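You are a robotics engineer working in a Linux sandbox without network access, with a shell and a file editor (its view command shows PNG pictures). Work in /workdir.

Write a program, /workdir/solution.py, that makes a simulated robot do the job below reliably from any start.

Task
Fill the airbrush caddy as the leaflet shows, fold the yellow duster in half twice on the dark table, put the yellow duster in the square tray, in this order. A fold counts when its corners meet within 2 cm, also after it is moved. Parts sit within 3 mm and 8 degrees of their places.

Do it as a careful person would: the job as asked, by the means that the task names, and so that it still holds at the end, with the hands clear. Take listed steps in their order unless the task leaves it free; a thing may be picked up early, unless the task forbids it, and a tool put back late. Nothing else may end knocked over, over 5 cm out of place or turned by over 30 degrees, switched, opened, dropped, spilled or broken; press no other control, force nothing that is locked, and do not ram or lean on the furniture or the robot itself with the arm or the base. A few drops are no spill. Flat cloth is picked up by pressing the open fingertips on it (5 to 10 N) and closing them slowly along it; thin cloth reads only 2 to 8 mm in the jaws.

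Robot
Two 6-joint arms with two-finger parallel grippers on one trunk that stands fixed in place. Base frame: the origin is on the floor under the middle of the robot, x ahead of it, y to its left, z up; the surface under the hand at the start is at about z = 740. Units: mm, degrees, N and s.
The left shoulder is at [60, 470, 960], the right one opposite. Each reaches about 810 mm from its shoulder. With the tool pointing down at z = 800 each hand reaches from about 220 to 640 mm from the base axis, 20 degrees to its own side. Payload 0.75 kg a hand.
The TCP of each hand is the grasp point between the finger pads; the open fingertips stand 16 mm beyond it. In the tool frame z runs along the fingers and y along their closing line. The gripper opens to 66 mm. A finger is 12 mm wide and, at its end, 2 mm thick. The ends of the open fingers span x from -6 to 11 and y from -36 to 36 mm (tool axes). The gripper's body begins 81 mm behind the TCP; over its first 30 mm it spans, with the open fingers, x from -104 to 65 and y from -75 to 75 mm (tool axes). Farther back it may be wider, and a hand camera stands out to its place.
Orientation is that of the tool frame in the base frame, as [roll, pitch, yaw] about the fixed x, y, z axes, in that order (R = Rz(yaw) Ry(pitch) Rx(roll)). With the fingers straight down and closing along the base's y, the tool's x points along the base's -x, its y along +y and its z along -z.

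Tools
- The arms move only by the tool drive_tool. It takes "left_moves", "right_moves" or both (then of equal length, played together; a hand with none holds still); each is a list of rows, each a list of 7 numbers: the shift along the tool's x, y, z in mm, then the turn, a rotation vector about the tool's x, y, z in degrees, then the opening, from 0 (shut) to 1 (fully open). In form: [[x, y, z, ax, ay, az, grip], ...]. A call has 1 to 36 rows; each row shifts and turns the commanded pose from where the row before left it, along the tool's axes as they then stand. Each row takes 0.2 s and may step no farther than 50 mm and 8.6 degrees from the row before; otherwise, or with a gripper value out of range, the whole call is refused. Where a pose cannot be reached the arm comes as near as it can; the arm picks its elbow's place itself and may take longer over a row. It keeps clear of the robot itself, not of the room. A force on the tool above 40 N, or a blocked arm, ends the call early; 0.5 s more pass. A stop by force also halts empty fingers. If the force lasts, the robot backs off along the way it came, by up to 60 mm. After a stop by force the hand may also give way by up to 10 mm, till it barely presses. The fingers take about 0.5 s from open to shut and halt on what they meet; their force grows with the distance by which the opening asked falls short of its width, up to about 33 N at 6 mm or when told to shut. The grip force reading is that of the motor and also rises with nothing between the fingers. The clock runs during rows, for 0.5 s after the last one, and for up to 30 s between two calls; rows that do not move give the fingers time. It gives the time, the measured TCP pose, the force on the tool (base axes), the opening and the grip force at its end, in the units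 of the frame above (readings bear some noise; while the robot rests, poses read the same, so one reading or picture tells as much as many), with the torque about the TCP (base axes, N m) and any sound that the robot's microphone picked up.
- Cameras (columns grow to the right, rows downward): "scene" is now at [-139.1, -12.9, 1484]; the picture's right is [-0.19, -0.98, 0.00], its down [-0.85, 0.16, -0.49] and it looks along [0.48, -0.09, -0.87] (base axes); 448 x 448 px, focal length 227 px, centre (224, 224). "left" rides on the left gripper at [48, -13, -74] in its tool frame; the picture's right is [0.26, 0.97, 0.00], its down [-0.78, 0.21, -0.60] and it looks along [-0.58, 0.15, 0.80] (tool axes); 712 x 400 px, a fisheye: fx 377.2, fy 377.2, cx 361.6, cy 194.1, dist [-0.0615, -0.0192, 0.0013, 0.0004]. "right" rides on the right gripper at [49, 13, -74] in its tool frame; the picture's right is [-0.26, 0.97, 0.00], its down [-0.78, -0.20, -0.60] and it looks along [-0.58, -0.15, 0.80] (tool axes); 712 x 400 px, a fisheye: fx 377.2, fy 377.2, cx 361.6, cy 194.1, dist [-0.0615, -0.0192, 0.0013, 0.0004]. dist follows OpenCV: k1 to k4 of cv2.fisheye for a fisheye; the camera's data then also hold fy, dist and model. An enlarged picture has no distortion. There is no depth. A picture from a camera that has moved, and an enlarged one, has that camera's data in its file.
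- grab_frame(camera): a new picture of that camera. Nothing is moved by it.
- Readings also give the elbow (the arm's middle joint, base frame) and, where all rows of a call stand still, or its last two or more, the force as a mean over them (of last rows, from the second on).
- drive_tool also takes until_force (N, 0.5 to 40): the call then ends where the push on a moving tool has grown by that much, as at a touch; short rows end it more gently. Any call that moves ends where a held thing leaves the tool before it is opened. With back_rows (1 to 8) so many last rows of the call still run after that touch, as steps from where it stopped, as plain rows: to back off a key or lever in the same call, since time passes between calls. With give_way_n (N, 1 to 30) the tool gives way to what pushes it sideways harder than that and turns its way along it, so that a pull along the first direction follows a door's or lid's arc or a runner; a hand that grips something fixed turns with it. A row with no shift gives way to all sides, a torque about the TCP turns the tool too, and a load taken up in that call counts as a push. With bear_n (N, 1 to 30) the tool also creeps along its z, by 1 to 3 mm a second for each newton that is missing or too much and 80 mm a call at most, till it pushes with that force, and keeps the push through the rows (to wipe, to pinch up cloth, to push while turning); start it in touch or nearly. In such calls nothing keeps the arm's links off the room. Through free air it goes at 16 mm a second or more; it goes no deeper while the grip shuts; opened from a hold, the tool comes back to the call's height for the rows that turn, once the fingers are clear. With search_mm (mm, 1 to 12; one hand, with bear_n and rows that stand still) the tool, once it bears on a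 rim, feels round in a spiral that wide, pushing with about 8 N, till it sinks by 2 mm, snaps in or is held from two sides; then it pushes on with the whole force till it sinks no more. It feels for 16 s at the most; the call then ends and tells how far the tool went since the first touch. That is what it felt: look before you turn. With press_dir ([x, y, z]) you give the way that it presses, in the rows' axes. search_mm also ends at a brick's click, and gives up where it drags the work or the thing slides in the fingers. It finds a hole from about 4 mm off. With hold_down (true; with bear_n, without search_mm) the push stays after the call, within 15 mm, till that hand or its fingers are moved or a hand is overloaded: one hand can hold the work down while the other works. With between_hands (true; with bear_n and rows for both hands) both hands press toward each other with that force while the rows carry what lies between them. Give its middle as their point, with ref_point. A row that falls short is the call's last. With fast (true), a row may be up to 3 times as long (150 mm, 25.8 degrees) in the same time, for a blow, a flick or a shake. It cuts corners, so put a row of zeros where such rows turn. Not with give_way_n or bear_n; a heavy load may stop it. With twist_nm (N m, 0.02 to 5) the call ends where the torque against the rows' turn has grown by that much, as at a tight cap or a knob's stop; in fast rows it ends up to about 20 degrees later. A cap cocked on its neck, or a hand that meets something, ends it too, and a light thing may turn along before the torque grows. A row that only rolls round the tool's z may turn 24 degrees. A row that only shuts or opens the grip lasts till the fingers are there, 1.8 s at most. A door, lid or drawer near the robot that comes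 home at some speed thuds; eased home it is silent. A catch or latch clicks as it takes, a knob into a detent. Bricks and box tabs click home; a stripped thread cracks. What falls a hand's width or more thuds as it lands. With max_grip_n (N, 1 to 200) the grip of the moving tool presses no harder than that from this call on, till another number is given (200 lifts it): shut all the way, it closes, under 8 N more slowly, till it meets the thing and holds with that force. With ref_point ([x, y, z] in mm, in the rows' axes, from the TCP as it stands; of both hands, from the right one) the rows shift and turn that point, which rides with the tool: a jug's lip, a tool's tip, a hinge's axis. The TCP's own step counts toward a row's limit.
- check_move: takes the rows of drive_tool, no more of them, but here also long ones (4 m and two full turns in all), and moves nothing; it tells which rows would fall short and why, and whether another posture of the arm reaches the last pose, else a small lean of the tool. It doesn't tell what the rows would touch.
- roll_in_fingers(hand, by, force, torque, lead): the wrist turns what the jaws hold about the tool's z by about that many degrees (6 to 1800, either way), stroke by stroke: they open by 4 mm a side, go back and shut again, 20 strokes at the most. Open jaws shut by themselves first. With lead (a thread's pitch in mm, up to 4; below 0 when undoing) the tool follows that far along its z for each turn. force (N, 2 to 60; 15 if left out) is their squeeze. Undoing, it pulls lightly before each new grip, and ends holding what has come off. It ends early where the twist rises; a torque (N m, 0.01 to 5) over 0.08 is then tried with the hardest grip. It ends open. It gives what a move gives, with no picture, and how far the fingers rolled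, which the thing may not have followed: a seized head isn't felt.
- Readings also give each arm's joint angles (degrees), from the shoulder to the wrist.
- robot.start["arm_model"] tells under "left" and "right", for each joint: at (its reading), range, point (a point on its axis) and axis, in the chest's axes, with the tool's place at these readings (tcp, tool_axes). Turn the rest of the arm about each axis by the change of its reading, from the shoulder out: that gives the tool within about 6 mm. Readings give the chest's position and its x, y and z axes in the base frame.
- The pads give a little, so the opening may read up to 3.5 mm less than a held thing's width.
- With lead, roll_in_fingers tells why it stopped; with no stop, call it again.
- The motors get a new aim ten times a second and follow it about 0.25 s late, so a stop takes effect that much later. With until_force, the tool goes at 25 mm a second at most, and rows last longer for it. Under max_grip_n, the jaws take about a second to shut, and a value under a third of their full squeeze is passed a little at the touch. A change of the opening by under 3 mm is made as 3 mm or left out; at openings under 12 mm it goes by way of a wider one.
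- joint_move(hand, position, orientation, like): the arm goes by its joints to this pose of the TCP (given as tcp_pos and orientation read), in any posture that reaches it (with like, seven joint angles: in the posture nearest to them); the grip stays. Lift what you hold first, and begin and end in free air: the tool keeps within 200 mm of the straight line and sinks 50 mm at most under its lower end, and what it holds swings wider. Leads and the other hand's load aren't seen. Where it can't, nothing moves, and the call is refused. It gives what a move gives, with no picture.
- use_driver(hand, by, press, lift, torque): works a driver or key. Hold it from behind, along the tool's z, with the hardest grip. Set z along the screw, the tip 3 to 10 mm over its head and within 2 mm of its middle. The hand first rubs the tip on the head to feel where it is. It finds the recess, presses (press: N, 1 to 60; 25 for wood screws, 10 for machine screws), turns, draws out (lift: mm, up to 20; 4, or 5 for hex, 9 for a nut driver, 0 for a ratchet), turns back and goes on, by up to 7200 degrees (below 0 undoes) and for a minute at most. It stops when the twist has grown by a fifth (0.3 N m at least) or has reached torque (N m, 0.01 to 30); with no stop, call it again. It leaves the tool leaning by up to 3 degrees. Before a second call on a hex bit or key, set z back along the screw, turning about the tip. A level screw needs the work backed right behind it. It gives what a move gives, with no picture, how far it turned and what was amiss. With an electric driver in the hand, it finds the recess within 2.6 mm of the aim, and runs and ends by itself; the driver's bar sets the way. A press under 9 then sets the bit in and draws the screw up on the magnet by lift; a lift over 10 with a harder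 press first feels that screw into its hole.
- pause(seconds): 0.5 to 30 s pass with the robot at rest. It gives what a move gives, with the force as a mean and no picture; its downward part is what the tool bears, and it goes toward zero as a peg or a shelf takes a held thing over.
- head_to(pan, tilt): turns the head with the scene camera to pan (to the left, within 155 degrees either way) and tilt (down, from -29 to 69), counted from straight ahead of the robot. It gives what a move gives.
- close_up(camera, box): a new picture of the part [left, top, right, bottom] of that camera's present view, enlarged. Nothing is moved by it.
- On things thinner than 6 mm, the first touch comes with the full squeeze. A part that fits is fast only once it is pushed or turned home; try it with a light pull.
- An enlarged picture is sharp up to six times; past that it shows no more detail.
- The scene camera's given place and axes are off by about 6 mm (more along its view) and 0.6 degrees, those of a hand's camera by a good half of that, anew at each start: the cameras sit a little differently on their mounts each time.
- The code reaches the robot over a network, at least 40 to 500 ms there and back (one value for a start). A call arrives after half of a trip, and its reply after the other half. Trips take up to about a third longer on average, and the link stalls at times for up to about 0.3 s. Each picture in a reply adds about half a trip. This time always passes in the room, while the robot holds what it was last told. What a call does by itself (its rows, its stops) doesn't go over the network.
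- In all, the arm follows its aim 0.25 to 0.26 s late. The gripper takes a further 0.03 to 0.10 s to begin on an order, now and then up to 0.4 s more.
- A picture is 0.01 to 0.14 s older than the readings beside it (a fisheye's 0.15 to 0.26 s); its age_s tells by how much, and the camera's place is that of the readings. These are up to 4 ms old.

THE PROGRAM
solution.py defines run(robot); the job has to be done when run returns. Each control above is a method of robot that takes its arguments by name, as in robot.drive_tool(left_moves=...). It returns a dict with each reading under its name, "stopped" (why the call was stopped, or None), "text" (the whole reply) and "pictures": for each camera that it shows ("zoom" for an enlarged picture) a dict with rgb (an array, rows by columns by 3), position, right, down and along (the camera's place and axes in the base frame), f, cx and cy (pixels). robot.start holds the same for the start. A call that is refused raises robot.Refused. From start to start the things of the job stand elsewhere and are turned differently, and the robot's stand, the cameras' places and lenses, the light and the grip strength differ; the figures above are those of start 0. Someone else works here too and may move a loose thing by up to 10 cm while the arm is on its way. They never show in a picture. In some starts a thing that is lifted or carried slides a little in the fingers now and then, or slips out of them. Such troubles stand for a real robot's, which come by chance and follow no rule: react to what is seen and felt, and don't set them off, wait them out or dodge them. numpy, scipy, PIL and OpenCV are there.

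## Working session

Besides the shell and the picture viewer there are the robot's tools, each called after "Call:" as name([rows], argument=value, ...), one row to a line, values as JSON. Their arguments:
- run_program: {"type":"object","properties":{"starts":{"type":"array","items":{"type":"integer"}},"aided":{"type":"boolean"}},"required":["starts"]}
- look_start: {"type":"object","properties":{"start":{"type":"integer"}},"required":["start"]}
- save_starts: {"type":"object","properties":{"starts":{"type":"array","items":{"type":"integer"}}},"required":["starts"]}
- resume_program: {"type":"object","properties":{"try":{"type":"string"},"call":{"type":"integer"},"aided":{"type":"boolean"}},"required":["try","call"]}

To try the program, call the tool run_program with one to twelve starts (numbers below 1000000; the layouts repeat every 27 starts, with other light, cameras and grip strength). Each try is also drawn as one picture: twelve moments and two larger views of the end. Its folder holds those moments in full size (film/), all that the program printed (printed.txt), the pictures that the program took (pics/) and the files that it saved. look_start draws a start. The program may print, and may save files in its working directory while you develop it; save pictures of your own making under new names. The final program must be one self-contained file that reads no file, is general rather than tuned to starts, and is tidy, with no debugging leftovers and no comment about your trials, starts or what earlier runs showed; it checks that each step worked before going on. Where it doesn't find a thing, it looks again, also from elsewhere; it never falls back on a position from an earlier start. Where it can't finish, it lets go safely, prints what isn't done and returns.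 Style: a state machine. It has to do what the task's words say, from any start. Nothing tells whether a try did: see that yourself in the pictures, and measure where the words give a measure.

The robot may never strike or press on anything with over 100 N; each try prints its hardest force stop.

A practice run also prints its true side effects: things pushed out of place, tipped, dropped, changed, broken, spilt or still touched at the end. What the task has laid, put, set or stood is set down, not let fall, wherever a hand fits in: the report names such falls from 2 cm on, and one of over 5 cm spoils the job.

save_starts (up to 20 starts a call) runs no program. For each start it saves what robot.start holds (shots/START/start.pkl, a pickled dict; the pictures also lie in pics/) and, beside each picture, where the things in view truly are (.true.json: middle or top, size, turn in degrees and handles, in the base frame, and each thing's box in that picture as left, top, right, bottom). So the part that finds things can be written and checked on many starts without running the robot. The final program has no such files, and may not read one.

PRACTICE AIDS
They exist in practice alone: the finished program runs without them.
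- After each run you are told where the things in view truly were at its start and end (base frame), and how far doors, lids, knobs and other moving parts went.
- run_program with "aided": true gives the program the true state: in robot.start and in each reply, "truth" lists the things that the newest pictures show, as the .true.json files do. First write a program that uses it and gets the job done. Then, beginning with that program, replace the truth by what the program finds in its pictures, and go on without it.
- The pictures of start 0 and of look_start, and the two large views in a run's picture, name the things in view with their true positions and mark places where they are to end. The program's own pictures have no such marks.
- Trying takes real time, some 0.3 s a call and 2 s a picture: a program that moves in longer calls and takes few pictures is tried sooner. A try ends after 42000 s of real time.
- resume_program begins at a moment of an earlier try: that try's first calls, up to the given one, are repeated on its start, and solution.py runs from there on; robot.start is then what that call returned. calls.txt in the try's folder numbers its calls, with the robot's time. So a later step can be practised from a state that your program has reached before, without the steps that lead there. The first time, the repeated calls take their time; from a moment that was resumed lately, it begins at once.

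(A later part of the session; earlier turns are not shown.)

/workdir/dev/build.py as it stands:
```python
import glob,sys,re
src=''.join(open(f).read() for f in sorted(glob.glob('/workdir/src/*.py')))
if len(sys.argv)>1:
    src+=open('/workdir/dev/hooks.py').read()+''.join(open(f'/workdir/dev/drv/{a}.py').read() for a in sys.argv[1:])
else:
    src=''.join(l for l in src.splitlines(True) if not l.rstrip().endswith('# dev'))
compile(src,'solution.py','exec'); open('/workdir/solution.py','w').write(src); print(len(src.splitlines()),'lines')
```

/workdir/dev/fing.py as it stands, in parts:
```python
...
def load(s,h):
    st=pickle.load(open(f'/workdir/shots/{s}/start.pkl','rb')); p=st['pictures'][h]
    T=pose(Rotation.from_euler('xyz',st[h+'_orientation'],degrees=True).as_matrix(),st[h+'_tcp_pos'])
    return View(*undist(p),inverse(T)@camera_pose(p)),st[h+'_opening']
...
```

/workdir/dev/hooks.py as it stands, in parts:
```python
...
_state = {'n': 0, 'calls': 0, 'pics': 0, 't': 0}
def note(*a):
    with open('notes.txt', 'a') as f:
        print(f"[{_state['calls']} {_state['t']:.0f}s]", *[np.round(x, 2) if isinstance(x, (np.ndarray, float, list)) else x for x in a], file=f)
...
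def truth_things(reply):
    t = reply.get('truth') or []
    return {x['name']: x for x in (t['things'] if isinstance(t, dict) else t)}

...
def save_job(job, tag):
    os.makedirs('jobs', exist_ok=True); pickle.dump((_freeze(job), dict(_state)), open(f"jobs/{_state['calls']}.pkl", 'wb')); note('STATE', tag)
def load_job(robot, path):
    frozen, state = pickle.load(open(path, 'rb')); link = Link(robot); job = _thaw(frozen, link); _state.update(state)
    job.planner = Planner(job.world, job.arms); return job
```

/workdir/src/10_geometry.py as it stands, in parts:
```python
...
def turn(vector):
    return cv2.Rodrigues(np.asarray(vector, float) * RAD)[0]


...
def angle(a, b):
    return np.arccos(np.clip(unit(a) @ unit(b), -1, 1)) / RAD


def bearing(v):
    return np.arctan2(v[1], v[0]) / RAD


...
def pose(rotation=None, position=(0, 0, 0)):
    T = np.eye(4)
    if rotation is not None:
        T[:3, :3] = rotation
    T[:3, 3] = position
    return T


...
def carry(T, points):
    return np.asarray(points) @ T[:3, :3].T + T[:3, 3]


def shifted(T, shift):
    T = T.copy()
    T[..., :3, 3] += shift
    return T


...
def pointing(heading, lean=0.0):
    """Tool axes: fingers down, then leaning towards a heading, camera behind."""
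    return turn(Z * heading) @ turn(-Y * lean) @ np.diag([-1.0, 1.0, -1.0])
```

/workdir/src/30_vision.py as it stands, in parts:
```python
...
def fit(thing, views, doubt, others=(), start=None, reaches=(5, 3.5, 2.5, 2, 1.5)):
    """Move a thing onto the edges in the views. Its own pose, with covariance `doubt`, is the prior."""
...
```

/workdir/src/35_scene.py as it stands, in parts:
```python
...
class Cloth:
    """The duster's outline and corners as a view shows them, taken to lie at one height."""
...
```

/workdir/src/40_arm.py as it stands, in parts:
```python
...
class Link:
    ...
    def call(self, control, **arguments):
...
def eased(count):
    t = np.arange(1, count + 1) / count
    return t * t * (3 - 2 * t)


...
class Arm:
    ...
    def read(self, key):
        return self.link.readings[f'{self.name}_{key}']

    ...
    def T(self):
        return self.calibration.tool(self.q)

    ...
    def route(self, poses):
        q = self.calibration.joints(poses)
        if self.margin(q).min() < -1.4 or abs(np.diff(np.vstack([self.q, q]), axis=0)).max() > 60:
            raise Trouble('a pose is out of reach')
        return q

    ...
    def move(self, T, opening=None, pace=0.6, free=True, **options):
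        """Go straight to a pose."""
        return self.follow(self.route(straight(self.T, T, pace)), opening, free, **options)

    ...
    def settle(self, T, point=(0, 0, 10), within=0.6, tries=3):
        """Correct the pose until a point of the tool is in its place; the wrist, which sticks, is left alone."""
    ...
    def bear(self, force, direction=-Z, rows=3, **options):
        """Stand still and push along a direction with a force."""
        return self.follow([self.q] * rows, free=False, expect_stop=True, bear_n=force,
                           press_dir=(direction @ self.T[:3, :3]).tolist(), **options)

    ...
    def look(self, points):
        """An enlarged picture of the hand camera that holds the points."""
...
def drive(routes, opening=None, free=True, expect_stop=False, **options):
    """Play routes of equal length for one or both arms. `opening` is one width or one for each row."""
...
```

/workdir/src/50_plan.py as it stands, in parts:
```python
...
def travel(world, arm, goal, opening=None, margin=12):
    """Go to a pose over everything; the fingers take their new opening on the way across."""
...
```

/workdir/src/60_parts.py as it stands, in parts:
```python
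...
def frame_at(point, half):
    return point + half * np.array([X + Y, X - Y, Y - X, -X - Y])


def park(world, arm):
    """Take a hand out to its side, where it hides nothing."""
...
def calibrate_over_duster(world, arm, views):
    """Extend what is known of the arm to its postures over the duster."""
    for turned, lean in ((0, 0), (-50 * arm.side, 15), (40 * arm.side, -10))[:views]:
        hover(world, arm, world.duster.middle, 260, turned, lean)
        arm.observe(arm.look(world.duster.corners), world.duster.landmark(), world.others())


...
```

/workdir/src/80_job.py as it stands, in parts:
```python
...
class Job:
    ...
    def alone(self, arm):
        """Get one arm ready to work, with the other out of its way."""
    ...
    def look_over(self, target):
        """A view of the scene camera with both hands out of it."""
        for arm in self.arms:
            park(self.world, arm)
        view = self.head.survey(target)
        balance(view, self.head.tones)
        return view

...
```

View /workdir/runs/010_start12/film.png

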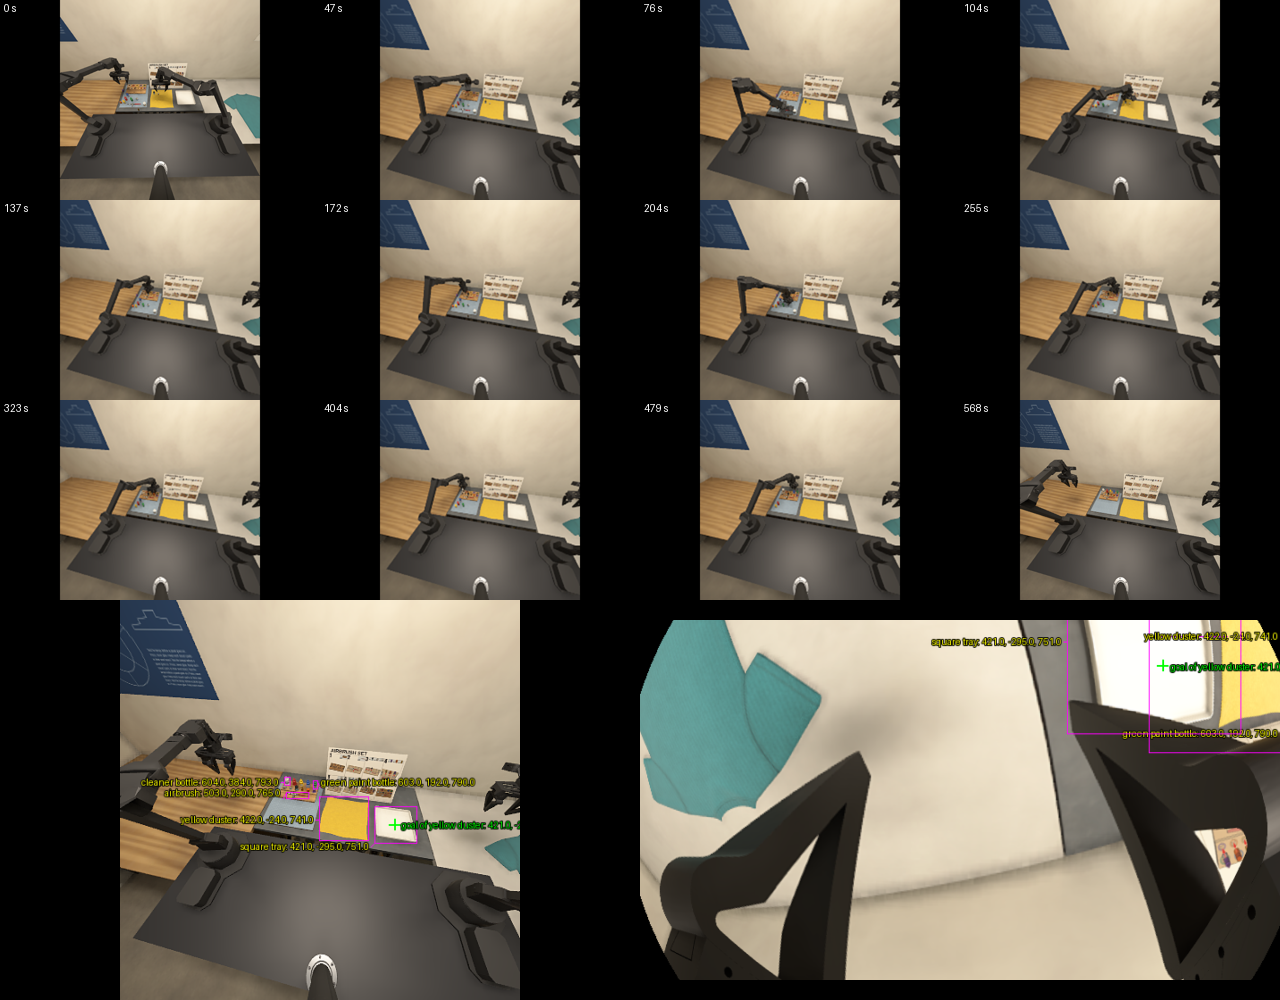

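```bash
cd /workdir && cat dev/ov.py && python dev/ov.py 420 010_start22:107,101,087 010_start12:101,125,210 && sed -n 1,339p src/30_vision.py
```

```text
import sys,glob,cv2,numpy as np
# usage: ov.py size run:pattern ...
size=int(sys.argv[1]); ims=[]
for a in sys.argv[2:]:
    r,pats=a.split(':')
    for p in pats.split(','):
        for f in sorted(glob.glob(f'/workdir/runs/{r}/ov/{p}*.jpg')): ims.append(cv2.resize(cv2.imread(f),(size,size),interpolation=cv2.INTER_AREA))
cols=min(len(ims),2000//size); ims+=[ims[0]*0]*(-len(ims)%cols)
cv2.imwrite('/workdir/dev/a.png',np.vstack([np.hstack(ims[i:i+cols]) for i in range(0,len(ims),cols)]))


# ------------------------------------------------------------------ vision

def camera_pose(picture):
    axes = np.array([picture['right'], picture['down'], picture['along']]).T
    return pose(Rotation.from_matrix(axes).as_matrix(), picture['position'])


def tones(rgb):
    """Lightness and two colour differences, all on a log scale."""
    r, g, b = cv2.split(np.log(rgb.astype(np.float32) + 20))
    return cv2.merge([(r + g + b) / 3, r - g, g - b])


# Tones of the materials against those of the board: their means and their spreads.
TONES = {
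    'board': ((-0.03, 0, 0), (0.13, 0.025, 0.03)),
    'table': ((-0.4, 0.07, 0.06), (0.12, 0.022, 0.025)),
    'duster': ((-0.12, 0.24, 0.9), (0.08, 0.03, 0.06)),
    'wood': ((-0.22, 0.3, 0.43), (0.13, 0.03, 0.045)),
    'red': ((-0.7, 0.88, 0.22), (0.3, 0.17, 0.17)),
    'orange': ((-0.6, 0.6, 0.78), (0.25, 0.08, 0.3)),
    'yellow': ((-0.42, 0.25, 1.12), (0.24, 0.06, 0.3)),
    'brass': ((-0.72, 0.25, 0.72), (0.26, 0.08, 0.2)),
    'green': ((-0.7, -0.42, 0.52), (0.28, 0.14, 0.17)),
    'blue': ((-0.6, -0.18, -0.37), (0.28, 0.13, 0.13)),
    'purple': ((-0.55, 0.39, -0.42), (0.26, 0.08, 0.16)),
    'teal': ((-0.22, -0.03, 0.12), (0.2, 0.07, 0.12)),
    'white': ((0.05, 0.1, 0.12), (0.24, 0.04, 0.07)),
    'steel': ((-0.12, 0.12, 0.14), (0.18, 0.035, 0.05)),
    'black': ((-1.0, 0.12, 0.16), (0.22, 0.08, 0.17)),
    'bore': ((-1.5, 0.45, 0.6), (0.35, 0.15, 0.3)),
}
BACKDROPS = ('board', 'table', 'duster', 'wood')


def density(image, material):
    mean, deviation = np.float32(TONES[material])
    return (1 + (((image - mean) / deviation) ** 2).sum(-1) / 10) ** -6.5 / deviation.prod()


class Colours(dict):
    """For each material, how likely each pixel of a picture shows it."""

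    def __init__(self, image):
        super().__init__()
        self.image, self.backdrop = image, sum(density(image, name) for name in BACKDROPS) + 8

    @property
    def yellowness(self):
        """1 on yellow cloth in any light, 0 on wood and on grey."""
        return np.clip((self.image[..., 2] - 0.35) / 0.4, 0, 1) * (abs(self.image[..., 1] - 0.22) < 0.17)

    def __missing__(self, material):
        if material in ('chrome', 'mirror'):
            self[material] = 30 / (self.backdrop + 22)
        elif material.endswith(' label'):
            self[material] = np.maximum(self[material.split()[0]], self['white'])
        else:
            own = density(self.image, material)
            self[material] = own / (self.backdrop + own * (material not in BACKDROPS))
        return self[material]


def sample(image, uv):
    grid = (uv.reshape(-1, uv.shape[-2] if uv.ndim > 1 else 1, 2) - 0.5).astype(np.float32)
    values = cv2.remap(image, grid, None, cv2.INTER_LINEAR, borderMode=cv2.BORDER_REPLICATE)
    return values.reshape(uv.shape[:-1] + image.shape[2:])


class View:
    """An undistorted picture with the pose of its camera."""
    DIRECTIONS = 8
    EDGE_WEIGHTS = np.float32([1, 1.3, 1.3])

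    def __init__(self, rgb, f, centre, T, hand=None):
        self.rgb, self.f, self.centre, self.T, self.hand = rgb, f, np.array(centre, float), T, hand
        self.size = np.array(rgb.shape[1::-1])
        self.sharp = tones(cv2.GaussianBlur(rgb.astype(np.float32), (0, 0), 0.8)) * self.EDGE_WEIGHTS
        self.balance = np.zeros(3, np.float32)

    @property
    def eye(self):
        return self.T[:3, 3]

    def project(self, points):
        local = carry(inverse(self.T), points)
        return local[..., :2] / np.maximum(local[..., 2:], 1) * self.f + self.centre

    def ray(self, uv):
        flat = (np.asarray(uv) - self.centre) / self.f
        return np.concatenate([flat, np.ones(flat.shape[:-1] + (1,))], -1) @ self.T[:3, :3].T

    def on_plane(self, uv, height):
        ray = self.ray(uv)
        return self.eye + ray * (height - self.eye[2]) / np.minimum(ray[..., 2:], -1e-6)

    def scale(self, point):
        """Pixels per mm at a point."""
        return self.f / max((point - self.eye) @ self.T[:3, 2], 20)

    def covers(self, uv, margin=3):
        return ((uv > margin) & (uv < self.size - margin)).all(-1)

    def from_above(self, low, high, height, step):
        """The picture laid flat: rows run along x, columns along y."""
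        x, y = np.meshgrid(np.arange(low[0], high[0], step), np.arange(low[1], high[1], step), indexing='ij')
        uv = self.project(np.dstack([x, y, np.full(x.shape, height)]))
        return sample(self.rgb, uv), self.covers(uv)

    def visible(self, points, things):
        """Which points are in the picture and not behind one of the things."""
        clear = self.covers(self.project(points))
        ray, far = unit(self.eye - points), norm(self.eye - points)
        for thing in list(things) + ([self.hand] if self.hand else []):
            slack = 0.5 if thing is self.hand else -0.12
            nearest = ((thing.middle - points) * ray).sum(1)
            miss = norm(points + ray * nearest[:, None] - thing.middle)
            half = np.sqrt(np.maximum(thing.shape.reach ** 2 - miss ** 2, 0))
            first, last = np.maximum(nearest - half, 0.7), np.minimum(nearest + half, far - 8)
            check = np.flatnonzero(clear & (last > first) & (half > 0))
            if len(check):
                steps = first[check, None] + (last - first)[check, None] * np.linspace(0, 1, 40) ** 1.5
                way = points[check, None] + steps[..., None] * ray[check, None]
                clear[check] = thing.distance(way).min(1) > slack
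        return clear

    def outline(self, thing, others=(), step=None):
        """Visible edge points of a thing and their tangents, in its own frame."""
        step = step or max(1.5, 4 / self.scale(thing.middle))
        points, tangents = thing.shape.edges(carry(inverse(thing.T), self.eye), step)
        seen = self.visible(carry(thing.T, points), [thing, *others])
        return points[seen], tangents[seen]

    def coloured(self, thing, others=(), step=3.5):
        """Where a thing's visible surface falls in the picture, and its materials there."""
        points, materials = thing.shape.surface(step, carry(inverse(thing.T), self.eye))
        # An upright mirror shows what it stands on, which tells nothing.
        telling = (materials != 'mirror') | (thing.T[2, 2] < 0.5)
        points, materials = carry(thing.T, points[telling]), materials[telling]
        seen = self.visible(points, [thing, *others])
        return self.project(points[seen]), materials[seen]

    def colour_match(self, thing, others=()):
        """The share of a thing's surface that has the right colour, and how far its surroundings have that too."""
        uv, materials = self.coloured(thing, others, 2)
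        edge, normals = self.trace(thing.T, *self.outline(thing, others))
        if not len(uv) or not len(edge):
            return 0.0, 1.0
        halo = np.concatenate([edge + normals * side * 3 * self.scale(thing.middle) for side in (1, -1)])
        body = self.project(carry(thing.T, thing.shape.surface(2)[0]))
        halo = halo[cKDTree(body).query(halo)[0] > 2.2 * self.scale(thing.middle)]
        inside, around = (Colours(sample(self.sharp, points) / self.EDGE_WEIGHTS - self.balance)
                          for points in (uv, np.vstack([halo, uv[:1]])))
        shares = {material: materials == material for material in set(materials)}
        return (sum(inside[material][own].sum() for material, own in shares.items()) / len(uv),
                sum(around[material].mean() * own.mean() for material, own in shares.items()))

    def edge_match(self, thing, others=()):
        """How well the picture's edges lie on a thing's outline and run along it."""
        uv, normals = self.trace(thing.T, *self.outline(thing, others))
        if not len(uv):
            return 0.0
        step = max(1, self.scale(thing.middle) / 3)
        across, along = (norm(sample(self.sharp, uv + way) - sample(self.sharp, uv - way)) / 2
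                         for way in (normals * step, normals[:, ::-1] * (step, -step)))
        slope = np.maximum(across - 1.3 * along - 0.003, 0)
        return float(np.mean(slope / (slope + 0.012)))

    def trace(self, T, points, tangents):
        """Where edge points fall in the picture, and their normals there."""
        uv = self.project(carry(T, points))
        along = unit(self.project(carry(T, points + 0.05 * tangents)) - uv)
        return uv, along[:, ::-1] * (1, -1)

    def nearest_edges(self, uv, normals, reach):
        """Offset and strength of the best edge across each point."""
        offsets = np.arange(-reach - 1, reach + 1.1, 0.5)
        across = uv[:, None] + offsets[None, :, None] * normals[:, None]
        sideways = normals[:, None, ::-1] * (1.5, -1.5)
        profile = sum(sample(self.sharp, across + k * sideways) for k in (-1, 0, 1)) / 3
        slope, offsets = norm(profile[:, 2:] - profile[:, :-2]), offsets[1:-1]
        middle = slope[:, 1:-1]
        peak = (middle >= slope[:, :-2]) & (middle >= slope[:, 2:])
        merit = peak * np.sqrt(middle) * np.exp(-0.5 * (offsets[1:-1] / reach) ** 2)
        best, rows = merit.argmax(1) + 1, np.arange(len(uv))
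        before, at, after = (slope[rows, best + k] for k in (-1, 0, 1))
        between = np.clip((before - after) / np.minimum(before - 2 * at + after, -1e-9), -1, 1)
        return offsets[best] + 0.25 * between, at * (merit.max(1) > 0)


class Patch:
    """A window of a view at about one pixel per mm, for sliding templates over it."""

    def __init__(self, view, uv, half, scale):
        self.view, self.shrink = view, max(1.0, scale / 1.5)
        cells = int(half / self.shrink) + 2
        self.corner = np.asarray(uv, float) - cells * self.shrink
        grid = np.dstack(np.meshgrid(*[np.arange(2 * cells + 1)] * 2)) * self.shrink + self.corner
        rgb = view.rgb if self.shrink < 1.3 else cv2.GaussianBlur(view.rgb, (0, 0), 0.4 * self.shrink)
        rgb = cv2.morphologyEx(sample(rgb, grid), cv2.MORPH_OPEN, np.ones((3, 3), np.uint8), anchor=(1, 1))
        smooth = tones(cv2.GaussianBlur(rgb.astype(np.float32), (0, 0), 0.7))
        self.colours, self.width = Colours(smooth - view.balance), len(grid)
        gx, gy = (cv2.Sobel(smooth * View.EDGE_WEIGHTS, cv2.CV_32F, *order) / 8 for order in ((1, 0), (0, 1)))
        turns = np.arange(View.DIRECTIONS) * np.pi / View.DIRECTIONS
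        slopes = np.array([norm(gx * np.float32(np.cos(a)) + gy * np.float32(np.sin(a))) for a in turns])
        slopes = np.maximum(slopes - 1.3 * np.roll(slopes, View.DIRECTIONS // 2, 0) - 0.003, 0)
        self.edges = slopes / (slopes + 0.012) * view.covers(grid, 0)

    def slide(self, maps, uv, reach):
        """Mean of each map at its point, for every shift within reach."""
        cells = int(reach / self.shrink)
        total = np.zeros((2 * cells + 1,) * 2, np.float32)
        last = self.width - 2 * cells - 1
        for image, (u, v) in zip(maps, np.rint((uv - self.corner) / self.shrink).astype(int) - cells):
            if 0 <= u <= last and 0 <= v <= last:
                total += image[v:v + 2 * cells + 1, u:u + 2 * cells + 1]
        return total / max(len(uv), 1)

    def edge_score(self, uv, normals, reach):
        bins = np.rint(np.arctan2(normals[:, 1], normals[:, 0]) / np.pi * View.DIRECTIONS).astype(int)
        return self.slide([self.edges[b % View.DIRECTIONS] for b in bins], uv, reach)

    def colour_score(self, uv, materials, reach):
        return self.slide([self.colours[m] for m in materials], uv, reach)

    def shifts(self, score):
        """The shift in the picture that each cell of a score stands for."""
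        return (np.dstack(np.indices(score.shape)[::-1]) - len(score) // 2) * self.shrink


def peaks(score, apart, count):
    """Rows and columns of the highest local maxima."""
    cells = np.argwhere(score >= cv2.dilate(score, np.ones((2 * apart + 1,) * 2, np.uint8)))
    return [tuple(cell) for cell in cells[np.argsort(-score[tuple(cells.T)])[:count]]]


def picture_jacobian(view, T, points):
    """How the pixels of a thing's points move with a twist of its pose: N x 2 x 6."""
    world = carry(T, points)
    local = carry(inverse(view.T), world)
    axes = view.T[:3, :3].T
    rows = (axes[None, :2] - local[:, :2, None] / local[:, 2:, None] * axes[2]) * (view.f / local[:, 2, None, None])
    return np.concatenate([rows, np.cross((world - T[:3, 3])[:, None], rows) * RAD], -1)


def follow_shift(view, T, points, shift, doubt):
    """The likeliest pose that moves these points by a shift in the picture."""
    goal = view.project(carry(T, points)).mean(0) + shift
    for _ in range(2):
        J = picture_jacobian(view, T, points).mean(0)
        miss = goal - view.project(carry(T, points)).mean(0)
        T = twisted(T, doubt @ J.T @ np.linalg.solve(J @ doubt @ J.T + 0.01 * np.eye(2), miss))
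    return T


class Fit:
    """A fitted pose, what the pictures told about it, and the share of its edges that were found."""

    def __init__(self, T, information, found, count):
        self.T, self.information, self.found, self.count = T, information, found, count


def fit(thing, views, doubt, others=(), start=None, reaches=(5, 3.5, 2.5, 2, 1.5)):
    """Move a thing onto the edges in the views. Its own pose, with covariance `doubt`, is the prior."""
    T = thing.T if start is None else start
    prior = np.linalg.inv(doubt + 1e-6 * np.eye(6))
    outlines = []
    for step, reach in enumerate(reaches):
        if step in (0, len(reaches) - 2):
            outlines = [(view, *view.outline(thing.at(T), others)) for view in views]
            outlines = [entry for entry in outlines if len(entry[1])]
        if not outlines:
            return Fit(T, np.zeros((6, 6)), 0.0, 0)
        rows = []
        for view, points, tangents in outlines:
            uv, normals = view.trace(T, points, tangents)
            rows.append(((normals[:, :, None] * picture_jacobian(view, T, points)).sum(1),
                         *view.nearest_edges(uv, normals, reach)))
        J, offsets, strength = joined(rows)
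        trust = strength ** 2 / (strength ** 2 + 0.03 ** 2)
        astray, change = twist_between(T, thing.T), np.zeros(6)
        for _ in range(4):
            weights = trust / (1 + ((offsets - J @ change) / (0.3 * reach)) ** 2) / (0.5 * reach) ** 2
            information, pull = J.T @ (J * weights[:, None]), J.T @ (weights * offsets)
            change = np.linalg.solve(information + prior, pull + prior @ astray)
        T = twisted(T, change)
    found = np.mean((abs(offsets - J @ change) < 1) * np.clip(strength / 0.03, 0, 1))
    return Fit(T, information, float(found), len(offsets))


def surprise(A, B, doubt):
    """Squared distance of two poses in standard deviations."""
    twist = twist_between(A, B)
    return twist @ np.linalg.solve(doubt + 1e-6 * np.eye(6), twist)


def align(thing, view, doubt, reach, others, trials):
    """Slide a thing's outline over the picture by up to `reach` mm from each trial pose, and fit the best matches."""
    scale, worth = view.scale(thing.middle), 0.012
    points, tangents = view.outline(thing, others)
    traces = [view.trace(T, points, tangents) for T in trials]
    every = np.concatenate([uv for uv, _ in traces])
    low, high = every.min(0), every.max(0)
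    patch = Patch(view, (low + high) / 2, (high - low).max() / 2 + reach * scale + 4, scale)
    J = picture_jacobian(view, thing.T, points).mean(0)
    firmness, matches = np.linalg.inv(J @ doubt @ J.T + np.eye(2)), []
    for T, (uv, normals) in zip(trials, traces):
        score = cv2.GaussianBlur(patch.edge_score(uv, normals, reach * scale), (0, 0), 0.7)
        shifts = patch.shifts(score)
        score -= worth / 3 * ((shifts @ firmness) * shifts).sum(-1)
        matches += [(score[cell], T, shifts[cell]) for cell in peaks(score, 2, 2)]
    starts = [thing.T] + [follow_shift(view, T, points, shift, doubt)
                          for _, T, shift in sorted(matches, key=lambda match: -match[0])[:3]]
    fits = [fit(thing, [view], doubt, others, start, (7, 5, 3.5, 2.5, 2, 1.5)) for start in starts]
    return max(fits, key=lambda found: found.found - worth / 2 * surprise(thing.T, found.T, doubt))


def search(thing, view, doubt, others=()):
    """Align a thing, trying as many distances and rolls as its covariance calls for."""
    sight = unit(thing.middle - view.eye)
    points = carry(thing.T, view.outline(thing, others)[0])
    if len(points) < 12:
        return Fit(thing.T, np.zeros((6, 6)), 0.0, 0)
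    centre = points.mean(0)
    size = norm(np.cross(points - centre, sight)).mean()
    M = lever(centre - thing.T[:3, 3])
    local = M @ doubt @ M.T
    steps = []
    for direction, grain in ((np.r_[sight, 0, 0, 0], norm(centre - view.eye) / size), (np.r_[0, 0, 0, sight], 1 / size / RAD)):
        grain *= max(0.8, 2.5 / view.scale(centre))
        count = min(int(2.5 * np.sqrt(direction @ local @ direction) / grain + 0.5), 7)
        steps.append([direction * grain * k for k in range(-count, count + 1)])
    pivot = pose(position=centre)
    trials = [twisted(pivot, a + b) @ inverse(pivot) @ thing.T for a in steps[0] for b in steps[1]]
    across = np.eye(3) - np.outer(sight, sight)
    reach = 2 + 3 * np.sqrt(np.linalg.eigvalsh(across @ local[:3, :3] @ across)[-1])
    return align(thing, view, doubt, reach, others, trials)
```

View /workdir/dev/a.png

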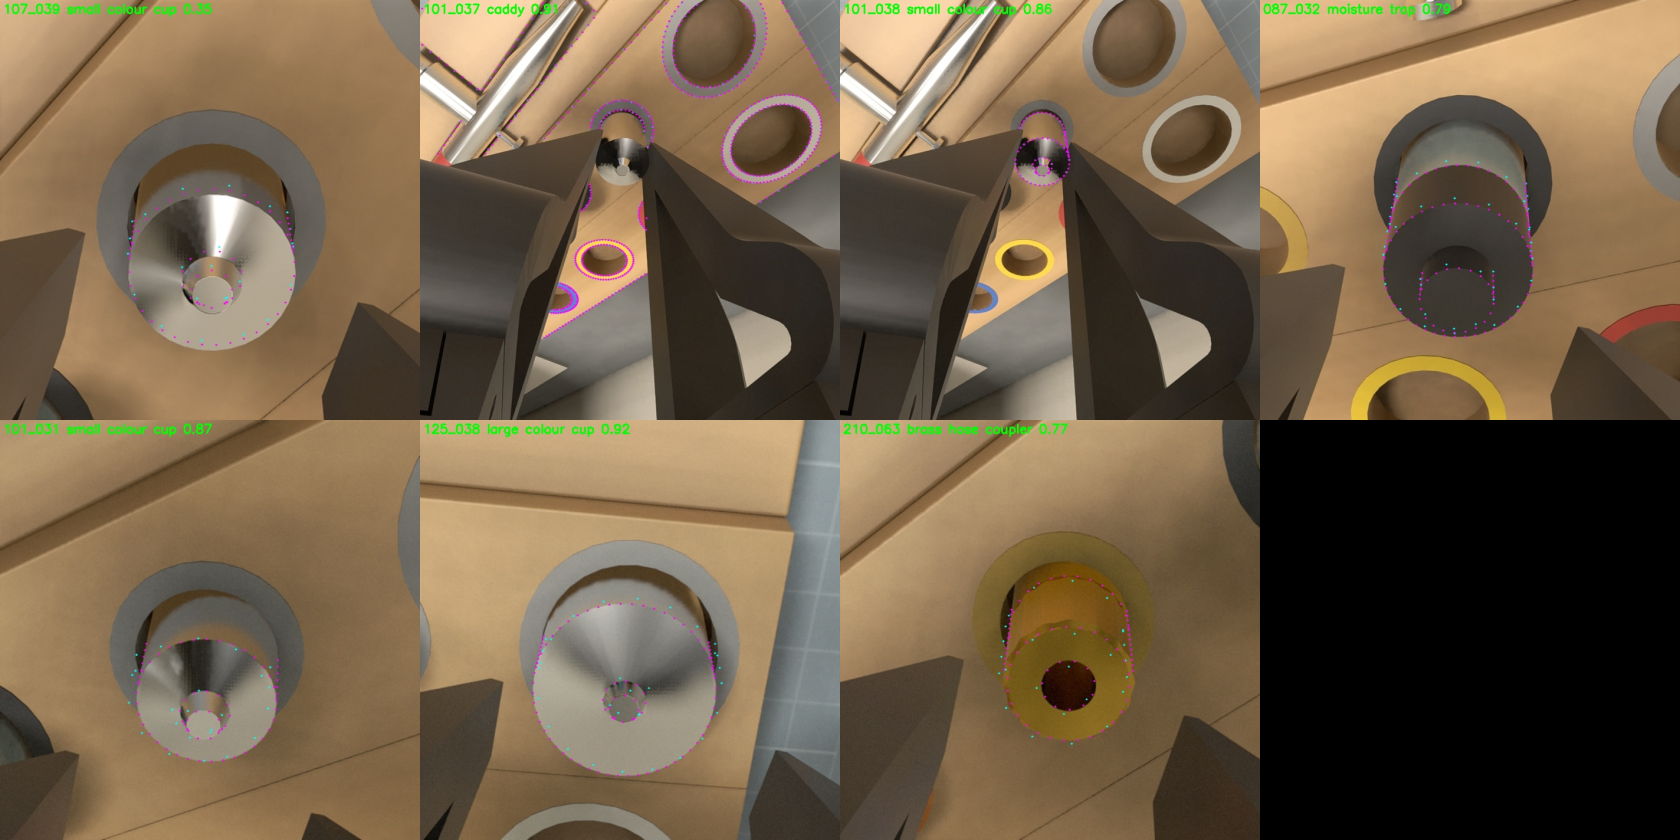

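```bash
cd /workdir && python - <<'E'
import re
p='src/30_vision.py'; s=open(p).read()
s=s.replace("""    fits = [fit(thing, [view], doubt, others, start, (7, 5, 3.5, 2.5, 2, 1.5)) for start in starts]
""","""    reaches = [pixels for pixels in (20, 14, 10) if pixels < 1.6 * scale] + [7, 5, 3.5, 2.5, 2, 1.5]
    fits = [fit(thing, [view], doubt, others, start, reaches) for start in starts]
""")
open(p,'w').write(s)
E
cd dev; python - <<'E'
import json,glob
for k in range(27):
    fs=glob.glob(f'/workdir/shots/{k}/**/*scene*.true.json',recursive=True)
    t=json.load(open(fs[0])); t=t['things'] if isinstance(t,dict) else t
    d={x['name']:x for x in t}
    def g(n):
        x=d.get(n); return None if x is None else [round(v) for v in (x.get('middle') or x.get('top'))]
    print(k,g('yellow duster'),g('square tray'),g('dark table'),g('airbrush project board'))
print(d['yellow duster'],d['square tray'],d['dark table'])
E
cat drv/none.py drv/steps.py; tail -3 ../runs/010_start12/calls.txt; ls ../runs/010_start12/jobs
```

```text
def run(robot):
    link = Link(robot); a = Arm(link, 'left'); c = a.chain
    q = c.joints(pose(pointing(-20), (560, 300, 900))); a.jump(q); q = c.joints(a.aim)
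    def go(qs, tag):
        rows = []
        for qq in qs:
            T = c.forward(qq); tw = twist_between(a.aim, T); rows.append([*map(float, tw[:3] @ a.aim[:3, :3]), *map(float, tw[3:] @ a.aim[:3, :3]), 1.0]); a.aim = T
        link.call('drive_tool', left_moves=rows); note(tag, c.joints(a.read_pose()) - q0, qs[-1] - q0)
    q0 = q.copy()
    for k in range(4): go([q], 'zero')
    for j, st in ((4, .1), (2, .15), (0, .1), (3, .1)):
        for d in (1, -1):
            for k in range(12): q = q + np.eye(6)[j] * st * d; go([q], f'j{j+1}')
    A = np.array([.8, 1.6, 1.2, .6, .6, .8])
    for k in range(8):
        go([q + np.random.normal(size=6) * .8] * 2, 'off')
        go([q + A * (-1) ** i * (1 - i / 8) for i in range(9)], 'dither')
    for k in range(8):
        s = np.random.choice([-1, 1], 6) * 0 + 1
        go([q - A * 1.5] * 2 + [q - A * 1.5 * (1 - t) for t in eased(8)], 'approach')
314 563.2 s drive_tool
315 563.4 s close_up
316 567.8 s drive_tool
0.pkl
101.pkl
125.pkl
148.pkl
158.pkl
159.pkl
167.pkl
186.pkl
210.pkl
229.pkl
246.pkl
266.pkl
292.pkl
315.pkl
40.pkl
70.pkl
9.pklTraceback (most recent call last):
  File "<stdin>", line 8, in <module>
  File "<stdin>", line 7, in g
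TypeError: 'NoneType' object is not iterable
```

```bash
cd /workdir/dev; ls -la --time-style=full-iso ../runs/010_start12/jobs | head -20 | cut -c30-; python - <<'E'
import json,glob
for k in range(27):
    fs=glob.glob(f'/workdir/shots/{k}/**/*scene*.true.json',recursive=True)
    t=json.load(open(fs[0])); t=t['things'] if isinstance(t,dict) else t
    d={x['name']:x for x in t}
    def g(n):
        x=d.get(n); 
        if x is None: return None
        for key in x:
            if 'middle' in key or 'top' in key: return [round(v) for v in x[key]]
    print(k,g('yellow duster'),g('square tray'),g('dark table'),g('airbrush project board'))
print(d['yellow duster'],d['square tray'],d['dark table'])
E
wc drv/none.py
```

```text
096 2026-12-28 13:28:40.899561817 +0000 .
096 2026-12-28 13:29:38.203564234 +0000 ..
071 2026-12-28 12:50:04.429292160 +0000 0.pkl
456 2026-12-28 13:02:14.837091418 +0000 101.pkl
392 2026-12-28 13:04:34.243823910 +0000 125.pkl
328 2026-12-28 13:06:56.688941104 +0000 148.pkl
308 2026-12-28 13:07:51.934609789 +0000 158.pkl
308 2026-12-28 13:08:00.656951928 +0000 159.pkl
311 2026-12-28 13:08:27.026236119 +0000 167.pkl
240 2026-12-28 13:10:49.268239888 +0000 186.pkl
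176 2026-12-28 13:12:41.476354065 +0000 210.pkl
112 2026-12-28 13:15:15.834051731 +0000 229.pkl
048 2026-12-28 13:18:12.094979432 +0000 246.pkl
985 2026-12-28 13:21:33.057429452 +0000 266.pkl
921 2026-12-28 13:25:56.520607155 +0000 292.pkl
853 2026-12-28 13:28:40.904123791 +0000 315.pkl
582 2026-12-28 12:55:34.688957370 +0000 40.pkl
520 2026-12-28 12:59:03.286396301 +0000 70.pkl
644 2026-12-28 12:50:47.498174126 +0000 9.pkl
1 0 1 drv/none.pyTraceback (most recent call last):
  File "<stdin>", line 11, in <module>
  File "<stdin>", line 10, in g
TypeError: 'float' object is not iterable
```

```bash
cd /workdir/dev; python - <<'E'
import json,glob
for k in range(27):
    fs=glob.glob(f'/workdir/shots/{k}/**/*scene*.true.json',recursive=True)
    t=json.load(open(fs[0])); t=t['things'] if isinstance(t,dict) else t
    d={x['name']:x for x in t}
    def g(n):
        x=d.get(n); 
        if x is None: return None
        for key in x:
            if isinstance(x[key],list) and len(x[key])==3: return [round(v) for v in x[key][:2]]
    print(k,g('yellow duster'),g('square tray'),g('dark table'),g('airbrush project board'))
print(d['yellow duster'],d['square tray'],d['dark table'])
E
free -m
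```

```text
0 [422, -174] [421, -445] [500, -150] [461, 140]
1 [472, -124] [471, -395] [550, -100] [511, 190]
2 [472, -74] [471, -345] [550, -50] [511, 240]
3 [472, -173] [471, -445] [550, -150] [511, 140]
4 [422, -74] [421, -345] [500, -50] [461, 240]
5 [522, -24] [521, -295] [600, 0] [561, 290]
6 [422, -23] [421, -295] [499, 0] [461, 290]
7 [472, -73] [471, -345] [550, -50] [511, 240]
8 [522, 26] [521, -245] [600, 50] [561, 340]
9 [472, -23] [471, -295] [549, 0] [511, 290]
10 [522, -124] [521, -395] [600, -100] [561, 190]
11 [522, -23] [521, -295] [599, 0] [561, 290]
12 [422, -24] [421, -295] [500, 0] [461, 290]
13 [472, -24] [471, -295] [550, 0] [511, 290]
14 [422, -23] [421, -295] [499, 0] [461, 290]
15 [472, -174] [471, -445] [550, -150] [511, 140]
16 [476, -143] [471, -395] [550, -100] [511, 190]
17 [522, 27] [521, -245] [599, 50] [561, 340]
18 [422, 27] [421, -245] [499, 50] [461, 340]
19 [522, -123] [521, -395] [600, -100] [561, 190]
20 [422, -23] [421, -295] [499, 0] [461, 290]
21 [422, -124] [421, -395] [500, -100] [461, 190]
22 [422, -124] [421, -395] [500, -100] [461, 190]
23 [422, -124] [421, -395] [500, -100] [461, 190]
24 [422, -124] [421, -395] [500, -100] [461, 190]
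25 [472, -73] [471, -345] [550, -50] [511, 240]
26 [534, -97] [521, -345] [600, -50] None
{'name': 'yellow duster', 'centre': [534.0, -97.0, 741.0], 'corners': [[408.0, 35.0, 741.0], [404.0, -225.0, 741.0], [667.0, -233.0, 741.0], [671.0, 27.0, 741.0]], 'top_z': 742.0, 'own_corners': [[667.0, -233.0, 741.0], [671.0, 27.0, 741.0], [408.0, 35.0, 741.0], [404.0, -225.0, 741.0]], 'lies_open': 1.0, 'box': [205, 234, 258, 273]} {'name': 'square tray', 'centre': [521.0, -345.0, 751.0], 'size': [200.0, 200.0, 22.0], 'yaw': -90.0, 'tilt': 0, 'foot_top_z': [740.0, 762.0], 'box': [253, 234, 299, 266]} {'name': 'dark table', 'top': [600.0, -50.0, 740.0], 'size': [928.0, 488.0], 'yaw': -90.0}
               total        used        free      shared  buff/cache   available
Mem:            3984         326        3632          13         246        3657
Swap:              0           0           0
```

```bash
cd /workdir && cat > dev/drv/util.py <<'E'

def dump(rgb, tag):
    _state['n'] += 1; os.makedirs('ov', exist_ok=True); name = f"{_state['calls']:03d}_{_state['n']:03d}"
    im = rgb[:, :, ::-1].copy(); cv2.putText(im, name + ' ' + tag, (5, 22), 0, .6, (0, 255, 0), 2); cv2.imwrite(f'ov/{name}.jpg', im)
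def snap(job, tag, half=50):
    r = job.link.call('close_up', camera='scene', box=[224 - half, 224 - half, 224 + half, 224 + half]); dump(r['pictures']['zoom']['rgb'], tag)
    tell(r, tag)
def tell(r, tag):
    d = truth_things(r).get('yellow duster')
    if d: note('TRUTH', tag, str(d.get('own_corners')), d.get('lies_open'), d.get('top_z'), str({k: v for k, v in d.items() if k not in ('name', 'own_corners', 'corners', 'box', 'lies_open', 'top_z')}))
def handsnap(arm, tag, points=None):
    v = arm.look(frame_at(carry(arm.T, (0, 0, 16)), 55) if points is None else points); dump(v.rgb, tag); return v
def face(job, target):
    way = target - job.head.eye
    job.link.call('head_to', pan=float(bearing(way)), tilt=float(np.clip(90 - angle(way, -Z), 0, 68)))
def tips(point, heading, lean=0, spin=0):
    return pose(pointing(heading, lean) @ turn(Z * spin), point) @ pose(position=(-3.5, 0, -16))
def pinch(world, arm, tool, width, force=7, rows=10):
    travel(world, arm, shifted(tool, Z * 25), width)
    arm.move(shifted(tool, Z * 4), pace=.3); arm.settle(shifted(tool, Z * 4), (3.5, 0, 16), 1.0)
    note('before', carry(arm.T, (3.5, 0, 16)), arm.read('wrist_force'))
    arm.bear(force, rows=4)
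    note('borne', carry(arm.T, (3.5, 0, 16)), arm.read('wrist_force'), arm.link.readings['text'][-300:])
    arm.bear(force, rows=rows + 2, opening=np.r_[np.linspace(width, 0, rows + 1)[1:], 0, 0], max_grip_n=200)
    note('pinched', carry(arm.T, (3.5, 0, 16)), arm.opening, arm.read('grasp_force'), arm.read('wrist_force'))
E
cat > dev/drv/c1.py <<'E'

def run(robot):
    job = load_job(robot, '/workdir/runs/010_start12/jobs/315.pkl'); world = job.world; L, R = job.arms
    view = job.look_over(world.duster.middle - 130 * Y); dump(view.rgb, 'survey')
    pickle.dump(dict(rgb=view.rgb, f=view.f, centre=view.centre, T=view.T, balance=view.balance), open('survey.pkl', 'wb'))
    world.duster = d = Cloth(view); note('cloth', d.corners, d.area, d.whole)
    calibrate_over_duster(world, job.alone(L), 2)
    job.alone(R); park(world, R); face(job, d.middle)
    save_job(job, 'ready')
    nr, fr, fl, nl = d.corners
    pinch(world, L, tips(nl + (8, -25, 0), 0), 36); handsnap(L, 'L pinched')
    pinch(world, R, tips(nr + (5, 14, 0), 90), 36); handsnap(R, 'R pinched')
    snap(job, 'pinched')
    A = {a: a.T for a in job.arms}
    def go(way):
        drive({a: a.route(np.array([shifted(A[a], w) for w in way])) for a in job.arms}, free=False)
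    def line(a, b, n): return [np.array(a) + (np.array(b) - a) * t for t in eased(n)]
    go(line((0, 0, 0), (15, 0, 35), 6)); snap(job, 'lifted'); handsnap(L, 'L'); handsnap(R, 'R'); note(L.opening, R.opening)
    go(line((15, 0, 35), (120, 0, 115), 12)); snap(job, 'top')
    go(line((120, 0, 115), (245, 0, 14), 16)); snap(job, 'over'); handsnap(L, 'L'); handsnap(R, 'R'); note(L.opening, R.opening, L.T[:3, 3], R.T[:3, 3])
    drive({a: [a.q] * 5 for a in job.arms}, np.linspace(5, 30, 5), False)
    A = {a: a.T for a in job.arms}
    go(line((0, 0, 0), (0, 0, 60), 8)); handsnap(L, 'L', frame_at(fl, 60)); handsnap(R, 'R', frame_at(fr, 60))
    park(world, L); park(world, R); snap(job, 'end', 40)
    save_job(job, 'end')
E
python dev/build.py util c1
```

```text
2130 lines
```

Call:
resume_program(try="010_start12", call=315, aided=true)

```text
start 12: the program crashed; ended at 661 s after 47 calls; force stops 0; side effects: duster is still touched; picture: runs/011_start12/film.png
truly, at the start (base frame, mm): airbrush middle [317.0, 280.0, 756.0], turned -90.0 degrees; red paint bottle middle [391.0, 379.0, 781.0], turned 141.0 degrees; yellow paint bottle middle [347.0, 387.0, 781.0], turned -83.0 degrees; blue paint bottle middle [443.0, 371.0, 781.0], turned -36.0 degrees; green paint bottle middle [380.0, 314.0, 781.0], turned -179.0 degrees; cleaner bottle middle [317.0, 162.0, 784.0], turned -107.0 degrees; large colour cup middle [392.0, 258.0, 765.0], turned 36.0 degrees; small colour cup middle [474.0, 15.0, 754.0], turned -45.0 degrees; moisture trap middle [485.0, 67.0, 763.0], turned 167.0 degrees; brass hose coupler middle [261.0, 223.0, 755.0], turned -148.0 degrees; nozzle pot middle [349.0, 429.0, 764.0], turned -155.0 degrees; needle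 oil bottle middle [527.0, 453.0, 761.0], turned -162.0 degrees; yellow duster middle [422.0, -24.0, 741.0], its own corners [[555.0, -160.0, 741.0], [559.0, 100.0, 741.0], [296.0, 107.0, 741.0], [292.0, -153.0, 741.0]], 100% lying open; dark table top [500.0, 0.0, 740.0], turned -90.0 degrees; square tray top [421.0, -295.0, 744.0], turned 90.0 degrees; airbrush project board middle [461.0, 290.0, 745.0], turned -90.0 degrees
truly, at the end (base frame, mm): airbrush middle [503.0, 290.0, 765.0], turned -90.0 degrees; red paint bottle middle [603.0, 332.0, 790.0], turned 112.0 degrees; yellow paint bottle middle [602.0, 285.0, 790.0], turned -113.0 degrees; blue paint bottle middle [604.0, 238.0, 790.0], turned -55.0 degrees; green paint bottle middle [603.0, 192.0, 790.0], turned -68.0 degrees; cleaner bottle middle [604.0, 384.0, 793.0], turned -87.0 degrees; large colour cup middle [558.0, 387.0, 774.0], turned 57.0 degrees; small colour cup middle [557.0, 345.0, 772.0], turned -35.0 degrees; moisture trap middle [557.0, 304.0, 781.0], turned -78.0 degrees; brass hose coupler middle [557.0, 266.0, 774.0], turned -148.0 degrees; nozzle pot middle [556.0, 227.0, 773.0], turned -61.0 degrees; needle oil bottle middle [557.0, 188.0, 780.0], turned -101.0 degrees; yellow duster middle [456.0, -16.0, 774.0], its own corners [[528.0, -164.0, 741.0], [572.0, 92.0, 741.0], [416.0, 93.0, 833.0], [421.0, -135.0, 843.0]], 56% lying open; dark table top [500.0, 0.0, 740.0], turned -90.0 degrees; square tray top [421.0, -295.0, 744.0], turned 90.0 degrees; square tray middle [421.0, -295.0, 751.0], turned -90.0 degrees
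Traceback (most recent call last):
  File "solution.py", line 2125, in run
    go(line((120, 0, 115), (245, 0, 14), 16)); snap(job, 'over'); handsnap(L, 'L'); handsnap(R, 'R'); note(L.opening, R.opening, L.T[:3, 3], R.T[:3, 3])
    ~~^^^^^^^^^^^^^^^^^^^^^^^^^^^^^^^^^^^^^^^
  File "solution.py", line 2121, in go
    drive({a: a.route(np.array([shifted(A[a], w) for w in way])) for a in job.arms}, free=False)
              ~~~~~~~^^^^^^^^^^^^^^^^^^^^^^^^^^^^^^^^^^^^^^^^^^^
  File "solution.py", line 1185, in route
    raise Trouble('a pose is out of reach')
<run_path>.Trouble: a pose is out of reach
```

```bash
cd /workdir; cut -c1-420 runs/011_start12/notes.txt; ls runs/011_start12/ov runs/011_start12/jobs; head -3 runs/011_start12/calls.txt; tail -2 runs/011_start12/calls.txt; python dev/ov.py 500 011_start12:35,36
```

```text
[323 569s] cloth [[ 290.65 -148.35  741.  ]
 [ 552.35 -152.35  741.  ]
 [ 553.36  106.34  741.  ]
 [ 291.65  110.36  741.  ]] 66874.0 True
[325 576s]   search duster [-0.66 -1.35  0.32  0.07 -0.35  0.2 ] 0.98 173
[327 580s]   search duster [ 0.64 -0.99  0.45  0.07  0.13 -0.07] 0.95 135
[330 592s]   search fingertips [-0.87  0.17  2.04 -0.13  0.09 -0.12] 0.99 150
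[331 592s]   search caddy [ 5.74 -0.01  4.18 -0.57 -1.94  1.16] 0.87 485
[331 592s] calibrate right 1 True [ 5.26 -0.07 -0.02] [ 0.04 -0.01  0.07  1.22  0.4   1.14]
[333 598s]   search caddy [ 1.21  0.22  1.22  0.06 -0.03 -0.07] 0.93 511
[333 598s] calibrate right 2 True [ 5.27 -0.07 -0.02] [ 0.08  0.08 -0.23  1.26  0.49  1.11]
[335 602s]   search caddy [-0.43  1.34  0.13 -0.08  0.01 -0.17] 0.95 585
[335 602s] calibrate right 3 True [ 5.21 -0.07 -0.02] [ 0.3  -0.04 -0.12  1.23  0.53  1.29]
[337 606s]   search duster [-1.93 -2.22  1.47 -0.1  -0.08  0.06] 0.95 169
[339 611s]   search duster [ 0.24 -2.29  0.63  0.05  0.05  0.19] 0.99 137
[341 618s] STATE ready
[346 629s] before [298.56  86.44 742.09] [ 2.9 -5.7 -3. ]
[347 631s] borne [301.07  82.62 740.07] [-3.3  5.1 10.1] right_joint angles: [-14.9, -16.9, 0.0, 108.6, -1.5, 86.9, -16.0]
right_elbow: [31.0, -462.1, 1263.9]
left joints allow a turn about the tool's z of: [230.0, -120.0]
chest position: [-0.1, 0.0, 960.0]
chest axes: [[1.0, 0.0, 0.0001], [0.0, 1.0, 0.0], [-0.0001, 0.0, 1.0]]
head pan, tilt: [-2.0, 53.7]
[348 635s] pinched [303.8   81.09 740.02] 2.3 33.0 [-2.3  2.   8.5]
[352 643s] before [ 296.01 -134.44  744.96] [ 0.7 -1.1 -4.8]
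[353 645s] borne [ 298.56 -130.11  740.07] [-2.5 -5.2  3.5] right_joint angles: [55.3, 32.5, 0.0, 105.7, -1.5, 40.1, -35.6]
right_elbow: [180.0, -296.3, 1181.0]
right joints allow a turn about the tool's z of: [210.0, -140.0]
chest position: [-0.1, 0.0, 960.0]
chest axes: [[1.0, 0.0, 0.0001], [0.0, 1.0, 0.0], [-0.0001, 0.0, 1.0]]
head pan, tilt: [-2.0, 53.7]
[354 654s] pinched [ 302.13 -124.51  739.99] 5.1 6.3 [-2.5 -4.5  9.3]
[356 654s] TRUTH pinched [[535.0, -164.0, 741.0], [557.0, 95.0, 741.0], [298.0, 89.0, 740.0], [303.0, -133.0, 741.0]] 0.97 754.0 {'centre': [414.0, -19.0, 741.0]}
[358 656s] TRUTH lifted [[535.0, -165.0, 741.0], [560.0, 95.0, 741.0], [310.0, 91.0, 751.0], [314.0, -135.0, 767.0]] 0.93 779.0 {'centre': [417.0, -18.0, 745.0]}
[360 656s] 2.3 1.6
[362 660s] TRUTH top [[528.0, -164.0, 741.0], [572.0, 92.0, 741.0], [416.0, 93.0, 833.0], [421.0, -135.0, 843.0]] 0.56 854.0 {'centre': [456.0, -16.0, 774.0]}
runs/011_start12/jobs:
341.pkl

runs/011_start12/ov:
323_101.jpg
325_102.jpg
327_103.jpg
330_104.jpg
331_105.jpg
333_106.jpg
335_107.jpg
337_108.jpg
339_109.jpg
349_110.jpg
355_111.jpg
356_112.jpg
358_113.jpg
359_114.jpg
360_115.jpg
362_116.jpg
1 1.5 s joint_move
2 3.8 s joint_move
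3 5.2 s head_to
361 660.5 s drive_tool
362 660.6 s close_up
```

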